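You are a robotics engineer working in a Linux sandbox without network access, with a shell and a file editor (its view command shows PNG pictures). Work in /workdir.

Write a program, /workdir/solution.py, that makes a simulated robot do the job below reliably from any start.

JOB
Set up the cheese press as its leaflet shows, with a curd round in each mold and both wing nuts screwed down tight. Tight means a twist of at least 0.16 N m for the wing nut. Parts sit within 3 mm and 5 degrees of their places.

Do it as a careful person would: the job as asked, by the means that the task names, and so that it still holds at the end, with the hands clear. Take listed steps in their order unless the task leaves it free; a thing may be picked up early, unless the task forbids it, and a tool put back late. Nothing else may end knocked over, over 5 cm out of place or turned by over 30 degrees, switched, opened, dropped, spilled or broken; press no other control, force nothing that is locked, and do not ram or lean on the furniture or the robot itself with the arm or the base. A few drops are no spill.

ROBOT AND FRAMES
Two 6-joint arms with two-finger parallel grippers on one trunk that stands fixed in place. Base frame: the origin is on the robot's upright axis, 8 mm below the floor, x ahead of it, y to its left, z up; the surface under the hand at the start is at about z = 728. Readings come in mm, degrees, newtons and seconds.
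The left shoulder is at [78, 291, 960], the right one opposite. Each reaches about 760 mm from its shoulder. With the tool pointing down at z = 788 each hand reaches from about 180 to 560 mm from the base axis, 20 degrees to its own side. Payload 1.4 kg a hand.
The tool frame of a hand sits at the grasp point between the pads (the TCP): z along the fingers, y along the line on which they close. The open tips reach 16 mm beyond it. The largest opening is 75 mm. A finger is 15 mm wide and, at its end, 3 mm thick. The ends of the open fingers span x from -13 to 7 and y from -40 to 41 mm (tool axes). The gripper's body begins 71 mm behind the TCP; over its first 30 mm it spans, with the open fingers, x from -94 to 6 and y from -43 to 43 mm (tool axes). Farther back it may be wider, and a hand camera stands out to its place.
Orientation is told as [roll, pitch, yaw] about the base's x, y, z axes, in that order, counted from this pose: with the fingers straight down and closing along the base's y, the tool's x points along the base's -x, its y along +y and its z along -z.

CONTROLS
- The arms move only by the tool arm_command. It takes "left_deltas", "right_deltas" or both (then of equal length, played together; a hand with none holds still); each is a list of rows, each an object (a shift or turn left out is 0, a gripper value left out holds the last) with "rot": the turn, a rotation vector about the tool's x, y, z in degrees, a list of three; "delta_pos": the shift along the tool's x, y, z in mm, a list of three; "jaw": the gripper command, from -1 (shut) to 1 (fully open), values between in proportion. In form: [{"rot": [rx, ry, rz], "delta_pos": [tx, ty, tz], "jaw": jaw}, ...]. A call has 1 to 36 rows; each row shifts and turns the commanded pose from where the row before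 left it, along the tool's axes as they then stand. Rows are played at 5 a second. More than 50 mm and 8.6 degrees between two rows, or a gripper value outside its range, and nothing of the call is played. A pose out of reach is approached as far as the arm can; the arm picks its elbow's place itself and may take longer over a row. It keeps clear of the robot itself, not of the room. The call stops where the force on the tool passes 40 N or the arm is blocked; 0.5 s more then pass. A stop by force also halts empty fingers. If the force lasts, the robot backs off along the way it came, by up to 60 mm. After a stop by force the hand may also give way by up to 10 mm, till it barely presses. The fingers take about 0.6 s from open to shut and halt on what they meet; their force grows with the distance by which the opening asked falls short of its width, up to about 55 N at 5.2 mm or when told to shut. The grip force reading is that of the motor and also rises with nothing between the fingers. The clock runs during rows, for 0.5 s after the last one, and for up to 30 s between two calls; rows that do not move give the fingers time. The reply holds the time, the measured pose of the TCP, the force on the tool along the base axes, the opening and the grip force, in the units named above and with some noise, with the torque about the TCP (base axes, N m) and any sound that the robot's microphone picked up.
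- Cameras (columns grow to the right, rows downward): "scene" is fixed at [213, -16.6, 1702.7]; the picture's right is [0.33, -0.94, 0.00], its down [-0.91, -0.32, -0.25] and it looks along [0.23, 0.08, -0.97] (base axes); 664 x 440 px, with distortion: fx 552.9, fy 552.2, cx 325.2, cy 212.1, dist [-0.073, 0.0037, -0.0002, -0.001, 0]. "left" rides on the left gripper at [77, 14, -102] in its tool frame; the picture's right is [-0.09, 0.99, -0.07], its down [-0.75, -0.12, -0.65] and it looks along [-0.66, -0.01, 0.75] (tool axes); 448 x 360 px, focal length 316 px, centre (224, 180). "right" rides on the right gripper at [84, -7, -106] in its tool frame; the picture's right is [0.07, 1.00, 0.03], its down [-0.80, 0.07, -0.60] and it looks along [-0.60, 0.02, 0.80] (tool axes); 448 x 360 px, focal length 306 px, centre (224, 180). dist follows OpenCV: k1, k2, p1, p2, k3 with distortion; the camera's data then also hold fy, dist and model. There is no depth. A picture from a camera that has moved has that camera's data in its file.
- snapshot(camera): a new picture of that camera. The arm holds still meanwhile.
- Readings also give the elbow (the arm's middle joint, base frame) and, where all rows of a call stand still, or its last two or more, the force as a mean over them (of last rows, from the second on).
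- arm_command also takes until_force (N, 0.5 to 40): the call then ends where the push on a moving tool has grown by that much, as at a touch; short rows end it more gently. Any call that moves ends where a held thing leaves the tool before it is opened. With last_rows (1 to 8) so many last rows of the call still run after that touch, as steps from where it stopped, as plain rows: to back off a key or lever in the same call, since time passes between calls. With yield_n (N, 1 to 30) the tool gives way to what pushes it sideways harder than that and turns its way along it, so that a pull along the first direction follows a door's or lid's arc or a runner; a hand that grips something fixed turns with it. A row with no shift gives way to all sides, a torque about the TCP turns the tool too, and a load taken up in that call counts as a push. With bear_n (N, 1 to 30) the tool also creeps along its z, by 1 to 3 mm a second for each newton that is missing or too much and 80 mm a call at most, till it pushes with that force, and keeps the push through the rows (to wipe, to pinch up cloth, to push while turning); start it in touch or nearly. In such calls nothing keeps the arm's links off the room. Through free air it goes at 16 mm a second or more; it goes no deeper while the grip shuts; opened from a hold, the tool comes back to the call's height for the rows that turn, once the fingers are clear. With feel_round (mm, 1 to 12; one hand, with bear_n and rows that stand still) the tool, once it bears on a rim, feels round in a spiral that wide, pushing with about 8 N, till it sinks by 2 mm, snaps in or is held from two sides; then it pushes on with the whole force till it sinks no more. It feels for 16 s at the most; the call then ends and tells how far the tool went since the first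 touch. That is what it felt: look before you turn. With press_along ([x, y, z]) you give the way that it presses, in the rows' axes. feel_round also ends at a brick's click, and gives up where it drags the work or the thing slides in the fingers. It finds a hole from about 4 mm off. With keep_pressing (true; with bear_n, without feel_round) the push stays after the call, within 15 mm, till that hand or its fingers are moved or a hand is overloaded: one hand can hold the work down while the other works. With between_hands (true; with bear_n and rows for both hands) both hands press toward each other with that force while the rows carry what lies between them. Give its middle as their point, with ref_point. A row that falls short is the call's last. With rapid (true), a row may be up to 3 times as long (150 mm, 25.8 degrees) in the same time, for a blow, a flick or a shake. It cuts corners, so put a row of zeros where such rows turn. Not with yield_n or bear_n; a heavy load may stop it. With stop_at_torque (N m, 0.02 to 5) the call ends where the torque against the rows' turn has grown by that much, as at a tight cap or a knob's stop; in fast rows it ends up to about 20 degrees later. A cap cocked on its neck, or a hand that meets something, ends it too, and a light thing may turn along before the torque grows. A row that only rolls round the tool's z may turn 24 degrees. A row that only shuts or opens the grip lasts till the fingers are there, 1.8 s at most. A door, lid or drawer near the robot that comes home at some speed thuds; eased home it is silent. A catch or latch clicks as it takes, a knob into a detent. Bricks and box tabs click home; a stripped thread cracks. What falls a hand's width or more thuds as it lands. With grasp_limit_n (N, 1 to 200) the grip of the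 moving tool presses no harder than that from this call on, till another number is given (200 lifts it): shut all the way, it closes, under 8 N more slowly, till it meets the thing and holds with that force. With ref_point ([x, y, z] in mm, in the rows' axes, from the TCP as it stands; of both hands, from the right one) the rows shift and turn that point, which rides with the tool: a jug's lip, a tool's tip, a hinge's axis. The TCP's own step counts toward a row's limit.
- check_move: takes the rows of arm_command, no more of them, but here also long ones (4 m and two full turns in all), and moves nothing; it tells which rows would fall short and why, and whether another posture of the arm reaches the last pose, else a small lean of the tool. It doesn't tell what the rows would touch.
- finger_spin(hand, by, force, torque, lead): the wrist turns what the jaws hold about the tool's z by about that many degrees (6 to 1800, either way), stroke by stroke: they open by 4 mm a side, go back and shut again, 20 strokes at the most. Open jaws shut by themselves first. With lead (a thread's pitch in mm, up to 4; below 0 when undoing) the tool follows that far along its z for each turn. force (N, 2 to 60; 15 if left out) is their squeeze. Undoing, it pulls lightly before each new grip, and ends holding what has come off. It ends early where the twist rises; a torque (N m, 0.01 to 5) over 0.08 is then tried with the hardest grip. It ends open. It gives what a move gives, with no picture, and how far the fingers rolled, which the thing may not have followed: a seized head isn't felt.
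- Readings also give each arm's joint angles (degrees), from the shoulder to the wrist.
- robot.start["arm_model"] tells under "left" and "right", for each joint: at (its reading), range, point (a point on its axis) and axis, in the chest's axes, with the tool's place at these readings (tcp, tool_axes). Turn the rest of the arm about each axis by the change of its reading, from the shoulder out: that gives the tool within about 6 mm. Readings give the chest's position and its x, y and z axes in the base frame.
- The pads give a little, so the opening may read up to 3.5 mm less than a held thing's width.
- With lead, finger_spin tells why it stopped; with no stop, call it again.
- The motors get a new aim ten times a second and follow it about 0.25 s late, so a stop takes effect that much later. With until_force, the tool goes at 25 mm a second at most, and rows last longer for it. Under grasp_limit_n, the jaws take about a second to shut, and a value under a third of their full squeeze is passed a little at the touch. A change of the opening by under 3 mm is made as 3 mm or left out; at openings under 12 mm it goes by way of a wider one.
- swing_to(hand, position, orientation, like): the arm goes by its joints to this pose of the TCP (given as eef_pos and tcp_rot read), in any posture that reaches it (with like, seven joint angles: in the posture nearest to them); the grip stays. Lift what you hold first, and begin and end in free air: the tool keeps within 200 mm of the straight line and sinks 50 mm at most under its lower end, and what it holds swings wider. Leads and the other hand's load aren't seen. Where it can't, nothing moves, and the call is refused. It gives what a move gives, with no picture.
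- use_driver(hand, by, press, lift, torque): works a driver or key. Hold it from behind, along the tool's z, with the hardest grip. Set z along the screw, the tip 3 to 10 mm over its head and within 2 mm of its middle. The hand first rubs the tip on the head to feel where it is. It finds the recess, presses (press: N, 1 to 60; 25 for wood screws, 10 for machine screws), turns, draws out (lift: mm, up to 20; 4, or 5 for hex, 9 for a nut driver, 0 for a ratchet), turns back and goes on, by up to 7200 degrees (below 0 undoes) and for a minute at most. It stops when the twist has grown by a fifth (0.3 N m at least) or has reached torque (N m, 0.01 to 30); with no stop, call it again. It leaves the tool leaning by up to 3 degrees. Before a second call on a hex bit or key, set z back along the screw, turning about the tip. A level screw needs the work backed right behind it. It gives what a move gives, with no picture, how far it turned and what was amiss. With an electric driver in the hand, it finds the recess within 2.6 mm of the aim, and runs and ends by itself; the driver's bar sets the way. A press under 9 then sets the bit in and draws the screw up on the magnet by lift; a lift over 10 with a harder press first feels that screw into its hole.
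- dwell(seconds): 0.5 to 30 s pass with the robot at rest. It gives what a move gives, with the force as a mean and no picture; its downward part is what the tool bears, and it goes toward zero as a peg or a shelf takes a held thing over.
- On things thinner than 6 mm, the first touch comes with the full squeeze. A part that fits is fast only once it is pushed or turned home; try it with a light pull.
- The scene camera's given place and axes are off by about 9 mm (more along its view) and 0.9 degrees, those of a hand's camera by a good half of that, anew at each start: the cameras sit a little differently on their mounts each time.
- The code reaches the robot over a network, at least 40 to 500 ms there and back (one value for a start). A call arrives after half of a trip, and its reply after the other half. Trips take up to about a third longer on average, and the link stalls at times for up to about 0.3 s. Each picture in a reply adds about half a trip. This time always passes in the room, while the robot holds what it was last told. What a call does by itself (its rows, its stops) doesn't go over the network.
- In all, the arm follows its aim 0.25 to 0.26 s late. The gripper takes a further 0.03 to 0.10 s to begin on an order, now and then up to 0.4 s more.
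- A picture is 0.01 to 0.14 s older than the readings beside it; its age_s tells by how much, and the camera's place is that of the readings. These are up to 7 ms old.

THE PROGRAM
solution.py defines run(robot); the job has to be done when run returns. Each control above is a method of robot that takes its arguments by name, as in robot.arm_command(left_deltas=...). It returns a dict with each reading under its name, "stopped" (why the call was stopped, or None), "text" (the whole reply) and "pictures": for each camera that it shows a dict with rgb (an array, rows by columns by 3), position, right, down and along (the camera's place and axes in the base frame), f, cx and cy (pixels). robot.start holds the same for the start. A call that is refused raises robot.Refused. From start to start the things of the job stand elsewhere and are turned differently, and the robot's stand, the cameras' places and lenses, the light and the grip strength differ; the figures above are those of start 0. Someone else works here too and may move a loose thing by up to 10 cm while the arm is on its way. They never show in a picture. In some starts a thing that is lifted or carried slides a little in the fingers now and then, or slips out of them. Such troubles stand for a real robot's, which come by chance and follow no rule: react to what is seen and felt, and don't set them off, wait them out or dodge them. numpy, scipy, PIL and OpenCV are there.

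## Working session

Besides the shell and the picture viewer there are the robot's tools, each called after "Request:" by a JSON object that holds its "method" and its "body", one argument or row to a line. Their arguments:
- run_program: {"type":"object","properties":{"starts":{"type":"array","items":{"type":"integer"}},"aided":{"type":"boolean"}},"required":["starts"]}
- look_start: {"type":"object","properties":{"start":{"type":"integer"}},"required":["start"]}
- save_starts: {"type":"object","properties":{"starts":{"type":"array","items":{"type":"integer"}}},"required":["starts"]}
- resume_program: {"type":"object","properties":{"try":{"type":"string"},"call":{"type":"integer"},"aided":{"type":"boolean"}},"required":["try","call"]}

Start 0 reads:
clock: 0.0
left_eef_pos: [298.0, 152.2, 1001.8]
left_tcp_rot: [0.5, -0.5, -0.5]
left_contact_force: [0.0, 0.0, -0.2]
left_wrist_torque: [-0.01, -0.02, -0.02]
left_grip_width: 75.1
left_finger_force: 0.0
left_joint angles: [28.0, 10.1, 0.0, 88.5, 81.2, 90.6, 27.5]
left_elbow: [119.1, 269.2, 1220.0]
right_eef_pos: [292.4, -159.0, 1007.3]
right_tcp_rot: [0.5, 0.4, 0.4]
right_contact_force: [-0.5, 0.0, -0.3]
right_wrist_torque: [-0.02, 0.01, -0.01]
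right_grip_width: 75.1
right_finger_force: 0.0
right_joint angles: [26.8, 8.8, 0.0, 89.0, 82.4, 89.4, 26.3]
right_elbow: [113.9, -272.9, 1220.8]
chest position: [0.0, -0.1, 960.1]
chest axes: [[1.0, -0.0005, 0.0], [0.0005, 1.0, 0.0], [0.0, 0.0, 1.0]]
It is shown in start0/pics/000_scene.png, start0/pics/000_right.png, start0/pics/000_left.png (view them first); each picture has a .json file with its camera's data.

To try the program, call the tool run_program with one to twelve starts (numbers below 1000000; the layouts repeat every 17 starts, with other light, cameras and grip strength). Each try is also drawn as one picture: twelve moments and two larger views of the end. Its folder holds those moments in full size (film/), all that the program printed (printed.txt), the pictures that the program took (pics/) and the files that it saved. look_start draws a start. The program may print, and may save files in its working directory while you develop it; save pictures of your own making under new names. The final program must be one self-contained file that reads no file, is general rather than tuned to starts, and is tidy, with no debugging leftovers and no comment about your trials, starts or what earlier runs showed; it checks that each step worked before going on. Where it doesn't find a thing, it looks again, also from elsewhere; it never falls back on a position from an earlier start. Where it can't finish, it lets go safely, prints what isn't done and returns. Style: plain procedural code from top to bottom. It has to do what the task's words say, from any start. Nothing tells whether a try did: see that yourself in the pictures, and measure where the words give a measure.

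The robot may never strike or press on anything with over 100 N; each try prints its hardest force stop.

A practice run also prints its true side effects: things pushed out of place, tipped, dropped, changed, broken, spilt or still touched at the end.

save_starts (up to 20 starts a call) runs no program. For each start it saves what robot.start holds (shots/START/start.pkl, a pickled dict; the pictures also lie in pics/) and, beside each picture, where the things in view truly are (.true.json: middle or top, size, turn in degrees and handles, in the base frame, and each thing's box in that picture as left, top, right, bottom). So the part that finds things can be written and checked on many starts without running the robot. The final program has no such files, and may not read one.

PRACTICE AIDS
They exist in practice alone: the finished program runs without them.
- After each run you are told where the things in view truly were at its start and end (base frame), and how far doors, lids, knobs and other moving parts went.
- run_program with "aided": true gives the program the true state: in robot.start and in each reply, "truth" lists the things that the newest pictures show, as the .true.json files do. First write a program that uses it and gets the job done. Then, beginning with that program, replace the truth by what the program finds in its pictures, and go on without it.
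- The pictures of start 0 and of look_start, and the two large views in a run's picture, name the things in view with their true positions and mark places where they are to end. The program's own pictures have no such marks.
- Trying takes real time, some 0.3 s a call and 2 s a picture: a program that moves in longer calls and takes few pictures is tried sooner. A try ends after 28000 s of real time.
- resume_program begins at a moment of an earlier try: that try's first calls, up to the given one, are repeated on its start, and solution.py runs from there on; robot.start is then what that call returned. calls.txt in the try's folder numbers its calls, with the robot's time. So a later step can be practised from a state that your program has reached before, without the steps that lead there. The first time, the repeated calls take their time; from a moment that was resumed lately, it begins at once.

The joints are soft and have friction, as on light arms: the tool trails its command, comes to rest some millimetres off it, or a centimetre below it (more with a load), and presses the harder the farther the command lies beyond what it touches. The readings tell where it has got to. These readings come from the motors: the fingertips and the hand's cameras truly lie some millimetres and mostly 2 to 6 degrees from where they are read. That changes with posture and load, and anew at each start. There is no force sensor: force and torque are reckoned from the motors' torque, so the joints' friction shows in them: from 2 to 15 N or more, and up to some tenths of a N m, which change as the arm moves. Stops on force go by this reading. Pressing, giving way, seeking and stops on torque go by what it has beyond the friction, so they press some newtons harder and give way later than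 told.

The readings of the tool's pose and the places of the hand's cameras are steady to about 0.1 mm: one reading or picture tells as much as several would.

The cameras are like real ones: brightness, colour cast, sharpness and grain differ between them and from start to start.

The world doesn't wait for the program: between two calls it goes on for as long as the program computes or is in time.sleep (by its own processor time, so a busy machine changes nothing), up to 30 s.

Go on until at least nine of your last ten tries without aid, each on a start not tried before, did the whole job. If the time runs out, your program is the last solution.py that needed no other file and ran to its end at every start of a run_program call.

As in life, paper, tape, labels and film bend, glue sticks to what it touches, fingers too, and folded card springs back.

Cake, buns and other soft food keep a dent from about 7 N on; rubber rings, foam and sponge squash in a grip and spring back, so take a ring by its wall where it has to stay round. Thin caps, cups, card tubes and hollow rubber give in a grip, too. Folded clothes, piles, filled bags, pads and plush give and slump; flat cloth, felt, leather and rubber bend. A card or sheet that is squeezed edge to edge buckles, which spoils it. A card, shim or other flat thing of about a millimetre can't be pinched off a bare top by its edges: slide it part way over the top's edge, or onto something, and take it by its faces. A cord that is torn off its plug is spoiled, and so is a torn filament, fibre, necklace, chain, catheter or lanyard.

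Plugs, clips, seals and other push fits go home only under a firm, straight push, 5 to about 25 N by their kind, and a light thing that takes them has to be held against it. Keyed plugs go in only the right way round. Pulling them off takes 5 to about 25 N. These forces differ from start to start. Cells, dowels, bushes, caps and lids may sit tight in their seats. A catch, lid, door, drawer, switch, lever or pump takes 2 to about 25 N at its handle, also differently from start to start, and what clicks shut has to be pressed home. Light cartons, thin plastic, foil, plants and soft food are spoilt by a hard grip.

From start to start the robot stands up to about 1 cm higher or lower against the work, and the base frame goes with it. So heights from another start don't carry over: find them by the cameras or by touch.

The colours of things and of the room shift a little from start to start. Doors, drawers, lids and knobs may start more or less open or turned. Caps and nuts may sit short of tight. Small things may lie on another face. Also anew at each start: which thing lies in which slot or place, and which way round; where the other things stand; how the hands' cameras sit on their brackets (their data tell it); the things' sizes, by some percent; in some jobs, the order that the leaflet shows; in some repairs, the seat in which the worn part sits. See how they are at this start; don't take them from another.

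```bash
cd /workdir; ls -laR . | head -50; cat start0/pics/*.json; nproc; python3 -c "import cv2, scipy, numpy; print(cv2.__version__, scipy.__version__, numpy.__version__)"
```

```text
.:
total 16
drwxr-xr-x  4 agent agent 4096 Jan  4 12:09 .
drwxr-xr-x 22 root  root  4096 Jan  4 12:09 ..
drwxr-xr-x  2 agent agent 4096 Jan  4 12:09 pics
drwxr-xr-x  3 agent agent 4096 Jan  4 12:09 start0

./pics:
total 8
drwxr-xr-x 2 agent agent 4096 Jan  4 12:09 .
drwxr-xr-x 4 agent agent 4096 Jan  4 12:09 ..

./start0:
total 12
drwxr-xr-x 3 agent agent 4096 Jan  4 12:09 .
drwxr-xr-x 4 agent agent 4096 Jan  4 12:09 ..
drwxr-xr-x 2 agent agent 4096 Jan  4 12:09 pics

./start0/pics:
total 1028
drwxr-xr-x 2 agent agent   4096 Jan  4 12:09 .
drwxr-xr-x 3 agent agent   4096 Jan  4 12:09 ..
-rw-r--r-- 1 agent agent    194 Jan  1  1970 000_left.json
-rw-r--r-- 1 agent agent 247637 Jan  1  1970 000_left.png
-rw-r--r-- 1 agent agent    198 Jan  1  1970 000_right.json
-rw-r--r-- 1 agent agent 268783 Jan  1  1970 000_right.png
-rw-r--r-- 1 agent agent    274 Jan  1  1970 000_scene.json
-rw-r--r-- 1 agent agent 511455 Jan  1  1970 000_scene.png
{"position": [221.1, 164.6, 1102.2], "right": [0.1, 0.9917, 0.0815], "down": [0.7412, -0.1289, 0.6588], "along": [0.6639, -0.0054, -0.7478], "f": 315.5, "cx": 224.0, "cy": 180.0, "age_s": 0.043}{"position": [208.3, -167.0, 1113.6], "right": [-0.0789, 0.9968, -0.0151], "down": [0.8034, 0.0725, 0.5909], "along": [0.5901, 0.0344, -0.8066], "f": 305.8, "cx": 224.0, "cy": 180.0, "age_s": 0.026}{"position": [213.0, -16.6, 1702.7], "right": [0.3339, -0.9426, 0.0], "down": [-0.9132, -0.3235, -0.2479], "along": [0.2337, 0.0828, -0.9688], "f": 552.9, "cx": 325.2, "cy": 212.1, "fy": 552.2, "dist": [-0.073, 0.0037, -0.0002, -0.001, 0], "model": "radial", "age_s": 0.063}2
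4.12.0 1.16.1 2.3.5
```

View /workdir/start0/pics/000_scene.png

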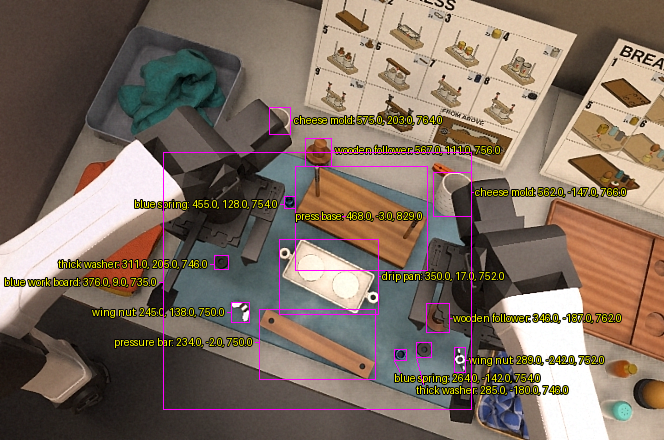

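View /workdir/start0/pics/000_right.png

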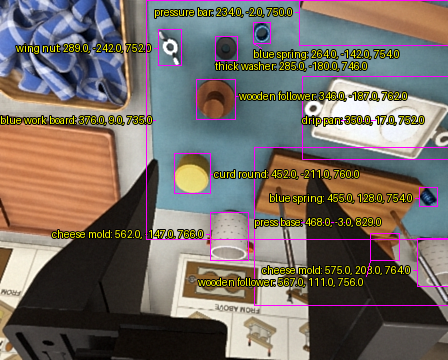

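View /workdir/start0/pics/000_left.png

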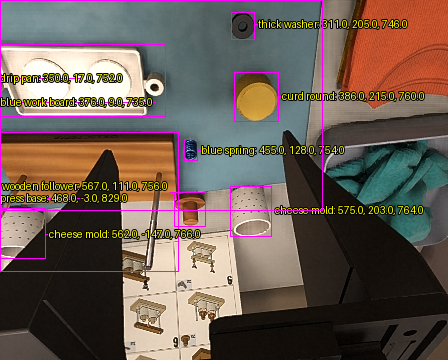

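Request:
{"method": "save_starts", "body": {
  "starts": [0,1,2,3,4,5,6,7,8,9,10,11,12,13,14,15,16]
}}

```text
shots/0: start.pkl, pics/000_scene.true.json, pics/000_right.true.json, pics/000_left.true.json
shots/1: start.pkl, pics/000_scene.true.json, pics/000_right.true.json, pics/000_left.true.json
shots/2: start.pkl, pics/000_scene.true.json, pics/000_right.true.json, pics/000_left.true.json
shots/3: start.pkl, pics/000_scene.true.json, pics/000_right.true.json, pics/000_left.true.json
shots/4: start.pkl, pics/000_scene.true.json, pics/000_right.true.json, pics/000_left.true.json
shots/5: start.pkl, pics/000_scene.true.json, pics/000_right.true.json, pics/000_left.true.json
shots/6: start.pkl, pics/000_scene.true.json, pics/000_right.true.json, pics/000_left.true.json
shots/7: start.pkl, pics/000_scene.true.json, pics/000_right.true.json, pics/000_left.true.json
shots/8: start.pkl, pics/000_scene.true.json, pics/000_right.true.json, pics/000_left.true.json
shots/9: start.pkl, pics/000_scene.true.json, pics/000_right.true.json, pics/000_left.true.json
shots/10: start.pkl, pics/000_scene.true.json, pics/000_right.true.json, pics/000_left.true.json
shots/11: start.pkl, pics/000_scene.true.json, pics/000_right.true.json, pics/000_left.true.json
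shots/12: start.pkl, pics/000_scene.true.json, pics/000_right.true.json, pics/000_left.true.json
shots/13: start.pkl, pics/000_scene.true.json, pics/000_right.true.json, pics/000_left.true.json
shots/14: start.pkl, pics/000_scene.true.json, pics/000_right.true.json, pics/000_left.true.json
shots/15: start.pkl, pics/000_scene.true.json, pics/000_right.true.json, pics/000_left.true.json
shots/16: start.pkl, pics/000_scene.true.json, pics/000_right.true.json, pics/000_left.true.json
```

Request:
{"method": "look_start", "body": {
  "start": 1
}}

```text
clock: 0.0
left_eef_pos: [247.5, 483.6, 981.8]
left_tcp_rot: [0.6, 0.2, 0.6]
left_contact_force: [-0.6, 0.0, -0.3]
left_wrist_torque: [0.02, -0.02, -0.02]
left_grip_width: 75.0
left_finger_force: 0.1
left_joint angles: [-38.2, 4.9, 0.0, 99.1, 75.8, 90.6, -37.6]
left_elbow: [93.9, 325.8, 1223.1]
right_eef_pos: [276.3, -442.0, 997.4]
right_tcp_rot: [-0.4, 0.6, -0.8]
right_contact_force: [0.0, 0.0, 0.1]
right_wrist_torque: [0.01, -0.01, 0.0]
right_grip_width: 75.0
right_finger_force: 0.0
right_joint angles: [-28.4, 5.7, 0.0, 94.7, 79.8, 90.6, -27.6]
right_elbow: [101.0, -322.0, 1222.9]
chest position: [-0.3, -0.1, 960.2]
chest axes: [[1.0, -0.0004, 0.0], [0.0004, 1.0, 0.0], [0.0, 0.0, 1.0]]
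pictures: runs/002_start1/pics/000_scene.png, runs/002_start1/pics/000_right.png, runs/002_start1/pics/000_left.png
```

```bash
cd /workdir; ls -R shots/0; python3 -c "
import json,pickle
for c in ['scene','left','right']:
    d=json.load(open('shots/0/pics/000_%s.true.json'%c))
    print(c, type(d))
    if isinstance(d,dict):
        for k,v in d.items(): print(k,v)
    else:
        for t in d: print(t)
s=pickle.load(open('shots/0/start.pkl','rb'))
for k,v in s.items():
    if k!='pictures': print(k,':',v)
for k,v in s['pictures'].items():
    print(k,{a:(b if a!='rgb' else b.shape) for a,b in v.items()})
"
```

```text
shots/0:
pics
start.pkl

shots/0/pics:
000_left.json
000_left.png
000_left.true.json
000_right.json
000_right.png
000_right.true.json
000_scene.json
000_scene.png
000_scene.true.json
scene <class 'dict'>
time_s 0.0
things [{'name': 'press base', 'centre': [468.0, -3.0, 829.0], 'size': [215.0, 102.0, 175.0], 'yaw': -97.0, 'tilt': 0, 'foot_top_z': [741.0, 917.0], 'box': [295, 166, 427, 270]}, {'name': 'drip pan', 'centre': [350.0, 17.0, 752.0], 'size': [192.0, 76.0, 22.0], 'yaw': 83.0, 'tilt': 0, 'foot_top_z': [741.0, 763.0], 'box': [279, 239, 378, 314]}, {'name': 'pressure bar', 'centre': [234.0, -2.0, 750.0], 'size': [205.0, 31.0, 18.0], 'yaw': -97.0, 'tilt': 0, 'foot_top_z': [741.0, 759.0], 'box': [259, 309, 375, 379]}, {'name': 'curd round', 'centre': [386.0, 215.0, 760.0], 'size': [47.0, 47.0, 37.0], 'yaw': 84.0, 'tilt': 0, 'foot_top_z': [741.0, 778.0]}, {'name': 'cheese mold', 'centre': [575.0, 203.0, 764.0], 'size': [57.0, 57.0, 59.0], 'yaw': -162.0, 'tilt': 15, 'foot_top_z': [726.0, 802.0], 'box': [269, 107, 290, 134]}, {'name': 'wooden follower', 'centre': [567.0, 111.0, 756.0], 'size': [48.0, 48.0, 41.0], 'yaw': -108.0, 'tilt': 20, 'foot_top_z':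 [726.0, 786.0], 'box': [305, 138, 331, 166]}, {'name': 'blue spring', 'centre': [455.0, 128.0, 754.0], 'size': [18.0, 18.0, 25.0], 'yaw': 167.0, 'tilt': 0, 'foot_top_z': [741.0, 767.0], 'box': [284, 196, 295, 208]}, {'name': 'thick washer', 'centre': [311.0, 205.0, 746.0], 'size': [24.0, 24.0, 9.0], 'yaw': -27.0, 'tilt': 0, 'foot_top_z': [741.0, 750.0], 'box': [214, 255, 228, 269]}, {'name': 'curd round', 'centre': [452.0, -211.0, 760.0], 'size': [47.0, 47.0, 37.0], 'yaw': -65.0, 'tilt': 0, 'foot_top_z': [741.0, 778.0]}, {'name': 'cheese mold', 'centre': [562.0, -147.0, 766.0], 'size': [57.0, 57.0, 59.0], 'yaw': -108.0, 'tilt': 21, 'foot_top_z': [726.0, 806.0], 'box': [433, 172, 471, 216]}, {'name': 'wooden follower', 'centre': [346.0, -187.0, 762.0], 'size': [48.0, 48.0, 41.0], 'yaw': -1.0, 'tilt': 0, 'foot_top_z': [741.0, 782.0], 'box': [426, 303, 449, 332]}, {'name': 'blue spring', 'centre': [264.0, -142.0, 754.0], 'size': [18.0, 18.0, 25.0], 'yaw': -14.0, 'tilt': 0, 'foot_top_z': [741.0, 767.0], 'box': [394, 349, 406, 360]}, {'name': 'thick washer', 'centre': [285.0, -180.0, 746.0], 'size': [24.0, 24.0, 9.0], 'yaw': -134.0, 'tilt': 0, 'foot_top_z': [741.0, 750.0], 'box': [416, 342, 431, 357]}, {'name': 'wing nut', 'centre': [245.0, 138.0, 750.0], 'size': [41.0, 17.0, 21.0], 'yaw': -119.0, 'tilt': 90, 'foot_top_z': [741.0, 758.0], 'box': [231, 302, 249, 322]}, {'name': 'wing nut', 'centre': [289.0, -242.0, 752.0], 'size': [41.0, 17.0, 21.0], 'yaw': 33.0, 'tilt': 0, 'foot_top_z': [741.0, 762.0], 'box': [454, 347, 465, 372]}, {'name': 'blue work board', 'centre': [376.0, 9.0, 735.0], 'size': [563.0, 339.0, 13.0], 'yaw': -90.0, 'tilt': 0, 'foot_top_z': [728.0, 741.0], 'box': [163, 152, 471, 409]}]
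left <class 'dict'>
time_s 0.0
things [{'name': 'press base', 'centre': [468.0, -3.0, 829.0], 'size': [215.0, 102.0, 175.0], 'yaw': -97.0, 'tilt': 0, 'foot_top_z': [741.0, 917.0], 'box': [0, 132, 178, 271]}, {'name': 'drip pan', 'centre': [350.0, 17.0, 752.0], 'size': [192.0, 76.0, 22.0], 'yaw': 83.0, 'tilt': 0, 'foot_top_z': [741.0, 763.0], 'box': [0, 44, 165, 116]}, {'name': 'pressure bar', 'centre': [234.0, -2.0, 750.0], 'size': [205.0, 31.0, 18.0], 'yaw': -97.0, 'tilt': 0, 'foot_top_z': [741.0, 759.0]}, {'name': 'curd round', 'centre': [386.0, 215.0, 760.0], 'size': [47.0, 47.0, 37.0], 'yaw': 84.0, 'tilt': 0, 'foot_top_z': [741.0, 778.0], 'box': [234, 72, 278, 121]}, {'name': 'cheese mold', 'centre': [575.0, 203.0, 764.0], 'size': [57.0, 57.0, 59.0], 'yaw': -162.0, 'tilt': 15, 'foot_top_z': [726.0, 802.0], 'box': [230, 186, 271, 236]}, {'name': 'wooden follower', 'centre': [567.0, 111.0, 756.0], 'size': [48.0, 48.0, 41.0], 'yaw': -108.0, 'tilt': 20, 'foot_top_z': [726.0, 786.0], 'box': [174, 192, 205, 226]}, {'name': 'blue spring', 'centre': [455.0, 128.0, 754.0], 'size': [18.0, 18.0, 25.0], 'yaw': 167.0, 'tilt': 0, 'foot_top_z': [741.0, 767.0], 'box': [184, 139, 197, 160]}, {'name': 'thick washer', 'centre': [311.0, 205.0, 746.0], 'size': [24.0, 24.0, 9.0], 'yaw': -27.0, 'tilt': 0, 'foot_top_z': [741.0, 750.0], 'box': [231, 12, 254, 39]}, {'name': 'curd round', 'centre': [452.0, -211.0, 760.0], 'size': [47.0, 47.0, 37.0], 'yaw': -65.0, 'tilt': 0, 'foot_top_z': [741.0, 778.0]}, {'name': 'cheese mold', 'centre': [562.0, -147.0, 766.0], 'size': [57.0, 57.0, 59.0], 'yaw': -108.0, 'tilt': 21, 'foot_top_z': [726.0, 806.0], 'box': [0, 208, 45, 258]}, {'name': 'wooden follower', 'centre': [346.0, -187.0, 762.0], 'size': [48.0, 48.0, 41.0], 'yaw': -1.0, 'tilt': 0, 'foot_top_z':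 [741.0, 782.0]}, {'name': 'blue spring', 'centre': [264.0, -142.0, 754.0], 'size': [18.0, 18.0, 25.0], 'yaw': -14.0, 'tilt': 0, 'foot_top_z': [741.0, 767.0]}, {'name': 'thick washer', 'centre': [285.0, -180.0, 746.0], 'size': [24.0, 24.0, 9.0], 'yaw': -134.0, 'tilt': 0, 'foot_top_z': [741.0, 750.0]}, {'name': 'wing nut', 'centre': [245.0, 138.0, 750.0], 'size': [41.0, 17.0, 21.0], 'yaw': -119.0, 'tilt': 90, 'foot_top_z': [741.0, 758.0]}, {'name': 'wing nut', 'centre': [289.0, -242.0, 752.0], 'size': [41.0, 17.0, 21.0], 'yaw': 33.0, 'tilt': 0, 'foot_top_z': [741.0, 762.0]}, {'name': 'blue work board', 'centre': [376.0, 9.0, 735.0], 'size': [563.0, 339.0, 13.0], 'yaw': -90.0, 'tilt': 0, 'foot_top_z': [728.0, 741.0], 'box': [0, 0, 322, 210]}]
right <class 'dict'>
time_s 0.0
things [{'name': 'press base', 'centre': [468.0, -3.0, 829.0], 'size': [215.0, 102.0, 175.0], 'yaw': -97.0, 'tilt': 0, 'foot_top_z': [741.0, 917.0], 'box': [254, 147, 448, 305]}, {'name': 'drip pan', 'centre': [350.0, 17.0, 752.0], 'size': [192.0, 76.0, 22.0], 'yaw': 83.0, 'tilt': 0, 'foot_top_z': [741.0, 763.0], 'box': [302, 76, 448, 159]}, {'name': 'pressure bar', 'centre': [234.0, -2.0, 750.0], 'size': [205.0, 31.0, 18.0], 'yaw': -97.0, 'tilt': 0, 'foot_top_z': [741.0, 759.0], 'box': [299, 0, 448, 45]}, {'name': 'curd round', 'centre': [386.0, 215.0, 760.0], 'size': [47.0, 47.0, 37.0], 'yaw': 84.0, 'tilt': 0, 'foot_top_z': [741.0, 778.0]}, {'name': 'cheese mold', 'centre': [575.0, 203.0, 764.0], 'size': [57.0, 57.0, 59.0], 'yaw': -162.0, 'tilt': 15, 'foot_top_z': [726.0, 802.0], 'box': [417, 238, 448, 286]}, {'name': 'wooden follower', 'centre': [567.0, 111.0, 756.0], 'size': [48.0, 48.0, 41.0], 'yaw': -108.0, 'tilt': 20, 'foot_top_z': [726.0, 786.0], 'box': [370, 233, 399, 260]}, {'name': 'blue spring',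 'centre': [455.0, 128.0, 754.0], 'size': [18.0, 18.0, 25.0], 'yaw': 167.0, 'tilt': 0, 'foot_top_z': [741.0, 767.0], 'box': [419, 187, 437, 206]}, {'name': 'thick washer', 'centre': [311.0, 205.0, 746.0], 'size': [24.0, 24.0, 9.0], 'yaw': -27.0, 'tilt': 0, 'foot_top_z': [741.0, 750.0]}, {'name': 'curd round', 'centre': [452.0, -211.0, 760.0], 'size': [47.0, 47.0, 37.0], 'yaw': -65.0, 'tilt': 0, 'foot_top_z': [741.0, 778.0], 'box': [174, 153, 210, 193]}, {'name': 'cheese mold', 'centre': [562.0, -147.0, 766.0], 'size': [57.0, 57.0, 59.0], 'yaw': -108.0, 'tilt': 21, 'foot_top_z': [726.0, 806.0], 'box': [210, 212, 248, 260]}, {'name': 'wooden follower', 'centre': [346.0, -187.0, 762.0], 'size': [48.0, 48.0, 41.0], 'yaw': -1.0, 'tilt': 0, 'foot_top_z': [741.0, 782.0], 'box': [196, 79, 235, 119]}, {'name': 'blue spring', 'centre': [264.0, -142.0, 754.0], 'size': [18.0, 18.0, 25.0], 'yaw': -14.0, 'tilt': 0, 'foot_top_z': [741.0, 767.0], 'box': [253, 22, 270, 43]}, {'name': 'thick washer', 'centre': [285.0, -180.0, 746.0], 'size': [24.0, 24.0, 9.0], 'yaw': -134.0, 'tilt': 0, 'foot_top_z': [741.0, 750.0], 'box': [215, 36, 237, 60]}, {'name': 'wing nut', 'centre': [245.0, 138.0, 750.0], 'size': [41.0, 17.0, 21.0], 'yaw': -119.0, 'tilt': 90, 'foot_top_z': [741.0, 758.0]}, {'name': 'wing nut', 'centre': [289.0, -242.0, 752.0], 'size': [41.0, 17.0, 21.0], 'yaw': 33.0, 'tilt': 0, 'foot_top_z': [741.0, 762.0], 'box': [158, 29, 181, 65]}, {'name': 'blue work board', 'centre': [376.0, 9.0, 735.0], 'size': [563.0, 339.0, 13.0], 'yaw': -90.0, 'tilt': 0, 'foot_top_z': [728.0, 741.0], 'box': [146, 0, 448, 239]}]
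stopped : None
text : clock: 0.0
left_eef_pos: [298.0, 152.2, 1001.8]
left_tcp_rot: [0.5, -0.5, -0.5]
left_contact_force: [0.0, 0.0, -0.2]
left_wrist_torque: [-0.01, -0.02, -0.02]
left_grip_width: 75.1
left_finger_force: 0.0
left_joint angles: [28.0, 10.1, 0.0, 88.5, 81.2, 90.6, 27.5]
left_elbow: [119.1, 269.2, 1220.0]
right_eef_pos: [292.4, -159.0, 1007.3]
right_tcp_rot: [0.5, 0.4, 0.4]
right_contact_force: [-0.5, 0.0, -0.3]
right_wrist_torque: [-0.02, 0.01, -0.01]
right_grip_width: 75.1
right_finger_force: 0.0
right_joint angles: [26.8, 8.8, 0.0, 89.0, 82.4, 89.4, 26.3]
right_elbow: [113.9, -272.9, 1220.8]
chest position: [0.0, -0.1, 960.1]
chest axes: [[1.0, -0.0005, 0.0], [0.0005, 1.0, 0.0], [0.0, 0.0, 1.0]]
clock : 0.0
left_eef_pos : [298.0, 152.2, 1001.8]
left_tcp_rot : [0.5, -0.5, -0.5]
left_contact_force : [0.0, 0.0, -0.2]
left_wrist_torque : [-0.01, -0.02, -0.02]
left_grip_width : 75.1
left_finger_force : 0.0
left_joint angles : [28.0, 10.1, 0.0, 88.5, 81.2, 90.6, 27.5]
left_elbow : [119.1, 269.2, 1220.0]
right_eef_pos : [292.4, -159.0, 1007.3]
right_tcp_rot : [0.5, 0.4, 0.4]
right_contact_force : [-0.5, 0.0, -0.3]
right_wrist_torque : [-0.02, 0.01, -0.01]
right_grip_width : 75.1
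right_finger_force : 0.0
right_joint angles : [26.8, 8.8, 0.0, 89.0, 82.4, 89.4, 26.3]
right_elbow : [113.9, -272.9, 1220.8]
chest position : [0.0, -0.1, 960.1]
chest axes : [[1.0, -0.0005, 0.0], [0.0005, 1.0, 0.0], [0.0, 0.0, 1.0]]
arm_model : {'left': {'at': [28.01, 10.14, 0.0, 88.47, 81.19, 90.61, 27.49], 'range': [[-148.0, 173.0], [-88.0, 118.0], [0.0, 0.0], [2.0, 175.0], [-88.0, 88.0], [2.0, 178.0], [-118.0, 118.0]], 'point': [[60.0, 300.0, -40.9], [77.6, 290.6, 0.0], [77.6, 290.6, 0.0], [118.7, 268.8, 259.9], [340.5, 150.8, 282.5], [375.6, 132.1, 208.6], [341.0, 150.9, 173.2]], 'axis': [[0.0, 0.0, -1.0], [0.4696, 0.8829, 0.0], [0.0, 0.0, 0.0], [0.4696, 0.8829, 0.0], [0.4696, 0.8829, 0.0], [0.8829, -0.4696, 0.0034], [-0.008, -0.0078, 0.9999]], 'slides': [False, False, False, False, False, False, False], 'tcp': [298.0, 152.4, 41.9], 'tool_axes': [[-0.9999, 0.0091, -0.0079], [0.009, 0.9999, 0.0079], [0.008, 0.0078, -0.9999]]}, 'right': {'at': [26.76, 8.77, 0.0, 88.97, 82.37, 89.35, 26.32], 'range': [[-148.0, 173.0], [-88.0, 118.0], [0.0, 0.0], [2.0, 175.0], [-88.0, 88.0], [2.0, 178.0], [-118.0, 118.0]], 'point': [[60.0, -300.0, -40.9], [77.8, -291.0, 0.0], [77.8, -291.0, 0.0], [113.8, -272.8, 260.9], [337.8, -159.9, 287.4], [372.9, -142.2, 213.3], [337.4, -159.7, 178.1]], 'axis': [[0.0, 0.0, 1.0], [-0.4503, 0.8929, 0.0], [0.0, 0.0, 0.0], [-0.4503, 0.8929, 0.0], [-0.4503, 0.8929, 0.0], [-0.8929, -0.4503, 0.0018], [-0.0067, 0.0092, -0.9999]], 'slides': [False, False, False, False, False, False, False], 'tcp': [292.5, -158.8, 47.4], 'tool_axes': [[-1.0, -0.0077, 0.0066], [-0.0076, 0.9999, 0.0093], [-0.0067, 0.0092, -0.9999]]}}
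scene {'position': array([ 213. ,  -16.6, 1702.7]), 'right': array([ 0.3339, -0.9426,  0.    ]), 'down': array([-0.9132, -0.3235, -0.2479]), 'along': array([ 0.2337,  0.0828, -0.9688]), 'f': 552.9, 'cx': 325.2, 'cy': 212.1, 'fy': 552.2, 'dist': array([-0.073 ,  0.0037, -0.0002, -0.001 ,  0.    ]), 'model': 'radial', 'age_s': 0.063, 'rgb': (440, 664, 3)}
right {'position': array([ 208.3, -167. , 1113.6]), 'right': array([-0.0789,  0.9968, -0.0151]), 'down': array([0.8034, 0.0725, 0.5909]), 'along': array([ 0.5901,  0.0344, -0.8066]), 'f': 305.8, 'cx': 224.0, 'cy': 180.0, 'age_s': 0.026, 'rgb': (360, 448, 3)}
left {'position': array([ 221.1,  164.6, 1102.2]), 'right': array([0.1   , 0.9917, 0.0815]), 'down': array([ 0.7412, -0.1289,  0.6588]), 'along': array([ 0.6639, -0.0054, -0.7478]), 'f': 315.5, 'cx': 224.0, 'cy': 180.0, 'age_s': 0.043, 'rgb': (360, 448, 3)}
```

View /workdir/runs/002_start1/pics/000_scene.png

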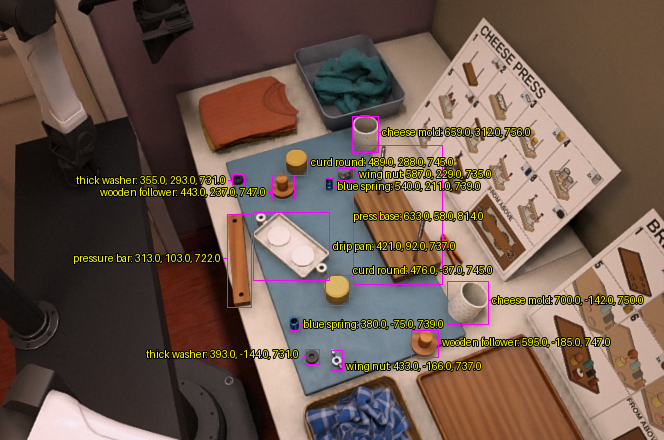

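```bash
cd /workdir; mkdir -p dev; cat > dev/common.py <<'E'
import json,pickle,numpy as np,cv2
def load(n):
    s=pickle.load(open(f'/workdir/shots/{n}/start.pkl','rb'))
    th={}
    out=[]
    for c in ['scene','left','right']:
        for t in json.load(open(f'/workdir/shots/{n}/pics/000_{c}.true.json'))['things']:
            k=(t['name'],tuple(t.get('centre',t.get('top',[]))))
            if k not in th:
                th[k]=dict(t); th[k]['boxes']={}; out.append(th[k])
            if 'box' in t: th[k]['boxes'][c]=t['box']
    return s,out
E
cd dev; python3 -c "
from common import *
ims=[]
for n in range(17):
    s,th=load(n)
    p=s['pictures']['scene']
    print('==',n,p['position'],p['along'],p['f'],p['rgb'].shape,s['left_eef_pos'],s['right_eef_pos'])
    for t in th:
        print('   ',t['name'][:14].ljust(14),[int(x) for x in t['centre']],[int(x) for x in t['size']],int(t['yaw']),t['tilt'],int(t['foot_top_z'][0])) if n<6 else None
    im=p['rgb'][:,:,::-1].copy(); cv2.putText(im,str(n),(5,25),0,1,(0,255,0),2); ims.append(im)
for i in range(3):
    a=ims[i*6:i*6+6]
    while len(a)<6:a.append(a[0]*0)
    cv2.imwrite(f'm{i}.png',np.vstack([np.hstack(a[j:j+2]) for j in (0,2,4)]))
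"
```

```text
== 0 [ 213.   -16.6 1702.7] [ 0.2337  0.0828 -0.9688] 552.9 (440, 664, 3) [298.0, 152.2, 1001.8] [292.4, -159.0, 1007.3]
    press base     [468, -3, 829] [215, 102, 175] -97 0 741
    drip pan       [350, 17, 752] [192, 76, 22] 83 0 741
    pressure bar   [234, -2, 750] [205, 31, 18] -97 0 741
    curd round     [386, 215, 760] [47, 47, 37] 84 0 741
    cheese mold    [575, 203, 764] [57, 57, 59] -162 15 726
    wooden followe [567, 111, 756] [48, 48, 41] -108 20 726
    blue spring    [455, 128, 754] [18, 18, 25] 167 0 741
    thick washer   [311, 205, 746] [24, 24, 9] -27 0 741
    curd round     [452, -211, 760] [47, 47, 37] -65 0 741
    cheese mold    [562, -147, 766] [57, 57, 59] -108 21 726
    wooden followe [346, -187, 762] [48, 48, 41] -1 0 741
    blue spring    [264, -142, 754] [18, 18, 25] -14 0 741
    thick washer   [285, -180, 746] [24, 24, 9] -134 0 741
    wing nut       [245, 138, 750] [41, 17, 21] -119 90 741
    wing nut       [289, -242, 752] [41, 17, 21] 33 0 741
    blue work boar [376, 9, 735] [563, 339, 13] -90 0 728
== 1 [ 318.7 -503.  1700.3] [ 0.1802  0.5387 -0.823 ] 562.6 (440, 664, 3) [247.5, 483.6, 981.8] [276.3, -442.0, 997.4]
    press base     [633, 58, 814] [216, 102, 176] 93 0 726
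    drip pan       [421, 92, 737] [193, 77, 22] 119 0 726
    pressure bar   [313, 103, 722] [206, 31, 18] 82 0 714
    curd round     [489, 288, 745] [47, 47, 37] 19 0 726
    cheese mold    [659, 312, 756] [57, 57, 59] -86 0 726
    wooden followe [443, 237, 747] [49, 49, 41] 173 0 726
    blue spring    [540, 211, 739] [18, 18, 26] -131 0 726
    thick washer   [355, 293, 731] [25, 25, 9] -126 0 726
    curd round     [476, -37, 745] [47, 47, 37] 34 0 726
    cheese mold    [700, -142, 750] [57, 57, 59] 134 18 710
    wooden followe [595, -185, 747] [49, 49, 41] 151 0 726
    blue spring    [380, -75, 739] [18, 18, 26] -93 0 726
    thick washer   [393, -144, 731] [25, 25, 9] 29 0 726
    wing nut       [587, 229, 735] [41, 17, 21] -176 90 726
    wing nut       [433, -166, 737] [41, 17, 21] 98 0 726
    pepper shaker  [386, -456, 743] [29, 29, 58] 179 0 714
== 2 [ 180.6 -593.9 1631.4] [ 0.252   0.5115 -0.8215] 442.2 (440, 664, 3) [251.3, 476.4, 956.9] [270.0, -447.9, 956.5]
    press base     [624, 31, 818] [208, 98, 170] -101 0 733
    drip pan       [474, 53, 743] [186, 74, 21] 63 0 733
    pressure bar   [335, 87, 741] [199, 30, 17] 90 0 733
    curd round     [476, 211, 751] [45, 45, 36] 88 0 733
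    cheese mold    [715, 268, 755] [55, 55, 57] -83 13 720
    wooden followe [562, 274, 753] [47, 47, 40] 20 0 733
    blue spring    [649, 155, 745] [17, 17, 25] 147 0 733
    thick washer   [464, 284, 737] [24, 24, 9] 26 0 733
    curd round     [517, -168, 751] [45, 45, 36] -72 0 733
    cheese mold    [640, -132, 761] [55, 55, 57] -76 0 733
    wooden followe [465, -137, 753] [47, 47, 40] 100 0 733
    blue spring    [413, -80, 745] [17, 17, 25] -16 0 733
    thick washer   [346, -76, 737] [24, 24, 9] -166 0 733
    wing nut       [435, 155, 741] [40, 16, 20] -22 90 733
    pepper shaker  [281, -450, 750] [30, 30, 56] -151 0 722
    jam pot lid    [294, -513, 736] [48, 48, 28] -138 0 722
== 3 [ 140.9 -651.1 1413.3] [ 0.219   0.7529 -0.6206] 562.6 (440, 664, 3) [309.7, 122.5, 960.6] [314.5, -102.2, 960.7]
    press base     [504, 45, 818] [208, 98, 169] -68 0 734
    drip pan       [330, 30, 744] [185, 74, 21] 92 0 734
    pressure bar   [256, 52, 742] [198, 30, 17] 93 0 734
    curd round     [277, 253, 752] [45, 45, 36] 2 0 734
    cheese mold    [554, 217, 756] [55, 55, 57] -12 13 721
    wooden followe [300, -128, 754] [47, 47, 40] 52 0 734
    blue spring    [181, -24, 730] [17, 17, 25] -83 90 719
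    thick washer   [171, 233, 727] [24, 24, 8] -32 0 722
    curd round     [399, 189, 752] [45, 45, 36] 73 0 734
    cheese mold    [524, -192, 762] [55, 55, 57] -99 0 734
    wooden followe [184, -112, 747] [47, 47, 40] 87 16 721
    blue spring    [262, -102, 746] [17, 17, 25] -92 0 734
    thick washer   [267, -171, 738] [24, 24, 8] -131 0 734
    wing nut       [302, -180, 742] [40, 16, 20] 94 90 734
    blue work boar [367, 48, 728] [565, 330, 11] -88 0 722Traceback (most recent call last):
  File "<string>", line 9, in <module>
    print('   ',t['name'][:14].ljust(14),[int(x) for x in t['centre']],[int(x) for x in t['size']],int(t['yaw']),t['tilt'],int(t['foot_top_z'][0])) if n<6 else None
                                                                                        ~^^^^^^^^
KeyError: 'size'
```

View /workdir/dev/m0.png

```text
The path /workdir/dev/m0.png does not exist. Please provide a valid path.
```

```bash
cd /workdir/dev; python3 -c "
from common import *
ims=[]
N=['press base','drip pan','pressure bar','curd round','cheese mold','wooden follower','blue spring','thick washer','wing nut','blue work board']
for n in range(17):
    s,th=load(n)
    p=s['pictures']['scene']
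    print('==',n,p['position'].round(),p['f'],np.round(s['left_eef_pos']),np.round(s['right_eef_pos']))
    for nm in N:
        if n>3: print('   ',nm[-8:].ljust(8),' | '.join('%d %d y%d t%d z%d'%(t['centre'][0],t['centre'][1],t['yaw'],t['tilt'],t['foot_top_z'][0]) for t in th if t['name']==nm))
    print('    other',set(t['name'] for t in th if t['name'] not in N))
    im=p['rgb'][:,:,::-1].copy(); cv2.putText(im,str(n),(5,25),0,1,(0,255,0),2); ims.append(im)
for i in range(3):
    a=ims[i*6:i*6+6]
    while len(a)<6:a.append(a[0]*0)
    cv2.imwrite(f'm{i}.png',np.vstack([np.hstack(a[j:j+2]) for j in (0,2,4)]))
"
```

```text
== 0 [ 213.  -17. 1703.] 552.9 [ 298.  152. 1002.] [ 292. -159. 1007.]
    other set()
== 1 [ 319. -503. 1700.] 562.6 [248. 484. 982.] [ 276. -442.  997.]
    other {'pepper shaker'}
== 2 [ 181. -594. 1631.] 442.2 [251. 476. 957.] [ 270. -448.  956.]
    other {'jam pot lid', 'pepper shaker'}
== 3 [ 141. -651. 1413.] 562.6 [310. 122. 961.] [ 314. -102.  961.]
    other {'napkin'}
== 4 [  49. -870. 1473.] 546.1 [297. 153. 971.] [ 314. -108.  952.]
    ess base 554 124 y-95 t0 z727
    drip pan 399 113 y-35 t0 z727
    sure bar 295 91 y102 t0 z727
    rd round 437 349 y-106 t0 z727 | 413 -62 y150 t0 z727
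    ese mold 596 301 y9 t0 z727 | 662 -82 y38 t24 z711
    follower 263 240 y-20 t0 z727 | 652 69 y130 t23 z711
    e spring 348 65 y175 t0 z727 | 336 -31 y13 t0 z727
    k washer 274 304 y143 t0 z727 | 350 -89 y15 t0 z727
    wing nut 555 330 y63 t90 z727 | 333 -143 y47 t0 z727
    rk board 
    other {'napkin'}
== 5 [ 184. -221. 1798.] 542.2 [306. 136. 966.] [ 261. -468.  994.]
    ess base 629 25 y-171 t1 z737
    drip pan 435 -61 y-92 t0 z740
    sure bar 383 -29 y88 t0 z740
    rd round 497 137 y-93 t0 z740 | 561 -248 y158 t0 z740
    ese mold 613 -85 y-87 t0 z740 | 640 -241 y-2 t0 z740
    follower 485 220 y-36 t0 z740 | 536 -121 y-75 t0 z740
    e spring 354 210 y-28 t0 z740 | 379 -152 y149 t0 z740
    k washer 420 165 y-162 t0 z740 | 393 -205 y-40 t0 z740
    wing nut 301 183 y-26 t90 z728 | 423 -240 y118 t0 z740
    rk board 
    other {'pepper shaker'}
== 6 [ 274. -706. 1345.] 498.8 [316. 100. 960.] [ 292. -160. 1000.]
    ess base 570 -97 y-176 t1 z728
    drip pan 364 -27 y79 t0 z733
    sure bar 242 -35 y-85 t0 z733
    rd round 620 33 y-90 t90 z716 | 211 -182 y84 t22 z718
    ese mold 511 101 y1 t0 z733 | 515 -237 y138 t0 z733
    follower 221 142 y-85 t18 z719 | 378 -229 y109 t0 z733
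    e spring 410 87 y112 t0 z733 | 307 -166 y0 t0 z733
    k washer 368 191 y-75 t0 z733 | 316 -231 y56 t0 z733
    wing nut 445 20 y-94 t90 z727 | 305 -284 y-107 t0 z733
    rk board 404 -38 y-93 t0 z720
    other set()
== 7 [  46. -887. 1512.] 557.0 [276. 446. 966.] [ 308. -127. 1002.]
    ess base 603 -11 y-80 t0 z741
    drip pan 438 14 y-87 t0 z741
    sure bar 363 -8 y92 t0 z741
    rd round 722 63 y-82 t90 z724 | 556 -232 y-165 t0 z741
    ese mold 523 133 y24 t0 z741 | 659 -230 y-165 t0 z741
    follower 533 246 y-1 t0 z741 | 417 -187 y-54 t0 z741
    e spring 449 129 y-60 t0 z741 | 368 -178 y-41 t0 z741
    k washer 467 238 y-139 t0 z741 | 374 -222 y87 t0 z741
    wing nut 375 211 y124 t90 z741 | 396 -274 y137 t0 z741
    rk board 
    other {'folded red t-shirt'}
== 8 [-311. -735. 2103.] 540.7 [263.  63. 961.] [ 332. -264.  960.]
    ess base 536 -27 y-107 t0 z733
    drip pan 396 -33 y-98 t0 z733
    sure bar 297 -18 y90 t0 z733
    rd round 485 -245 y45 t0 z733 | 363 -261 y90 t0 z733
    ese mold 559 173 y-12 t0 z733 | 599 -220 y-147 t12 z719
    follower 384 110 y99 t0 z733 | 378 203 y-111 t0 z733
    e spring 424 259 y107 t0 z733 | 307 -174 y148 t0 z733
    k washer 235 257 y74 t0 z721 | 297 -206 y-135 t0 z733
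    wing nut 304 111 y-97 t90 z733 | 306 -262 y-124 t0 z733
    rk board 
    other {'napkin'}
== 9 [  15. -904. 1566.] 546.1 [303. 388. 949.] [ 324. -345.  951.]
    ess base 648 -155 y9 t1 z721
    drip pan 453 -111 y86 t0 z725
    sure bar 361 -85 y74 t0 z725
    rd round 560 -325 y-79 t0 z725 | 405 146 y33 t0 z725
    ese mold 614 108 y-143 t0 z725 | 649 -337 y101 t0 z725
    follower 321 148 y-86 t22 z711 | 420 -236 y-38 t0 z725
    e spring 503 101 y-110 t0 z725 | 338 -256 y98 t0 z725
    k washer 402 79 y26 t0 z725 | 375 -295 y71 t0 z725
    wing nut 371 -327 y3 t90 z725
    rk board 
    other {'napkin', 'folded red t-shirt'}
== 10 [   5. -595. 1881.] 546.1 [303. 388. 956.] [ 285. -272.  996.]
    ess base 653 -53 y-125 t0 z732
    drip pan 470 -94 y81 t0 z732
    sure bar 376 -90 y91 t0 z732
    rd round 579 -362 y49 t0 z732 | 322 -161 y102 t0 z719
    ese mold 658 112 y34 t0 z732 | 663 -267 y156 t0 z732
    follower 573 136 y157 t0 z732 | 520 171 y-145 t0 z732
    e spring 540 -182 y125 t0 z732 | 369 -225 y140 t0 z732
    k washer 451 76 y102 t0 z732 | 374 -269 y95 t0 z732
    wing nut 455 147 y-134 t90 z732 | 364 -342 y160 t90 z732
    rk board 
    other {'folded red t-shirt'}
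== 11 [ 219.  -32. 1759.] 373.0 [282. 435. 955.] [ 350. -256.  958.]
    ess base 654 -19 y-153 t1 z726
    drip pan 489 8 y74 t0 z730
    sure bar 391 12 y75 t0 z730
    rd round 551 168 y111 t0 z730 | 458 -170 y-131 t0 z730
    ese mold 698 205 y-16 t0 z730 | 604 -276 y107 t0 z730
    follower 450 196 y78 t0 z730 | 514 -197 y33 t0 z730
    e spring 335 -87 y135 t0 z719 | 408 -171 y75 t0 z730
    k washer 374 149 y-8 t0 z730 | 369 -192 y162 t0 z730
    wing nut 583 249 y-73 t90 z730 | 372 -244 y-148 t0 z730
    rk board 
    other {'napkin'}
== 12 [ -159. -1182.  1765.] 546.1 [277. 441. 960.] [ 343. -193.  961.]
    ess base 573 -22 y-86 t0 z735
    drip pan 429 -71 y92 t0 z735
    sure bar 351 -19 y82 t0 z735
    rd round 423 74 y-70 t0 z735 | 433 -239 y-68 t0 z735
    ese mold 631 199 y-9 t0 z735 | 615 -206 y37 t0 z735
    follower 510 200 y104 t0 z735 | 634 -303 y65 t0 z735
    e spring 508 101 y-165 t0 z735 | 381 -183 y-153 t0 z735
    k washer 466 162 y146 t0 z735 | 348 -246 y135 t0 z735
    wing nut 410 164 y-19 t90 z735 | 391 -275 y-118 t0 z735
    rk board 
    other {'folded red t-shirt'}
== 13 [  78. -782. 1357.] 551.5 [ 264.   58. 1014.] [ 328. -218. 1000.]
    ess base 554 -36 y4 t1 z732
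    drip pan 366 -40 y82 t0 z736
    sure bar 266 -46 y88 t0 z736
    rd round 207 155 y163 t21 z721 | 341 131 y146 t0 z736
    ese mold 550 125 y-99 t0 z736 | 538 -217 y-42 t0 z736
    follower 322 -201 y147 t0 z736 | 424 -300 y-45 t0 z736
    e spring 352 70 y162 t0 z736 | 272 -189 y-146 t0 z736
    k washer 492 103 y-111 t0 z736 | 269 -241 y-9 t0 z736
    wing nut 280 184 y102 t90 z736 | 292 -272 y9 t0 z736
    rk board 392 -49 y-92 t0 z724
    other set()
== 14 [  31. -563. 1908.] 540.7 [316. 101. 965.] [ 303. -136.  964.]
    ess base 663 49 y-21 t1 z732
    drip pan 488 44 y87 t0 z737
    sure bar 410 62 y90 t0 z737
    rd round 478 -108 y-79 t0 z737 | 670 -250 y176 t27 z720
    ese mold 684 267 y93 t0 z737 | 612 -138 y-83 t0 z737
    follower 532 270 y-32 t0 z737 | 544 -215 y108 t0 z737
    e spring 359 287 y138 t0 z725 | 403 -113 y127 t0 z737
    k washer 355 217 y121 t0 z725 | 393 -162 y109 t0 z737
    wing nut 449 304 y-97 t90 z737 | 410 -193 y-11 t0 z737
    rk board 
    other {'napkin'}
== 15 [ 189. -656. 1301.] 514.8 [297. 151. 963.] [316. -98. 963.]
    ess base 519 -16 y-104 t0 z737
    drip pan 402 10 y71 t0 z737
    sure bar 323 16 y84 t0 z737
    rd round 445 236 y-30 t0 z737 | 373 -133 y37 t0 z737
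    ese mold 618 205 y-120 t0 z737 | 638 -68 y2 t16 z724
    follower 533 209 y-135 t0 z737 | 528 -247 y-29 t0 z737
    e spring 408 133 y-105 t0 z737 | 306 -145 y-92 t0 z737
    k washer 268 100 y-15 t0 z725 | 332 -177 y44 t0 z737
    wing nut 318 210 y-121 t90 z737 | 295 -204 y30 t90 z737
    rk board 448 3 y-96 t0 z725
    other set()
== 16 [ 260. -645. 1320.] 551.5 [344. 251. 964.] [ 316. -101.  964.]
    ess base 536 102 y-82 t0 z739
    drip pan 403 121 y86 t0 z739
    sure bar 328 103 y85 t0 z739
    rd round 345 287 y-16 t0 z739 | 506 -170 y-73 t29 z724
    ese mold 556 294 y-39 t0 z739 | 628 -94 y-36 t0 z739
    follower 454 259 y-76 t0 z739 | 644 137 y119 t19 z724
    e spring 602 201 y-82 t0 z739 | 347 -18 y36 t0 z739
    k washer 464 371 y133 t0 z739 | 328 -98 y108 t0 z739
    wing nut 266 233 y-50 t90 z722 | 359 -101 y78 t90 z739
    rk board 
    other {'napkin'}
```

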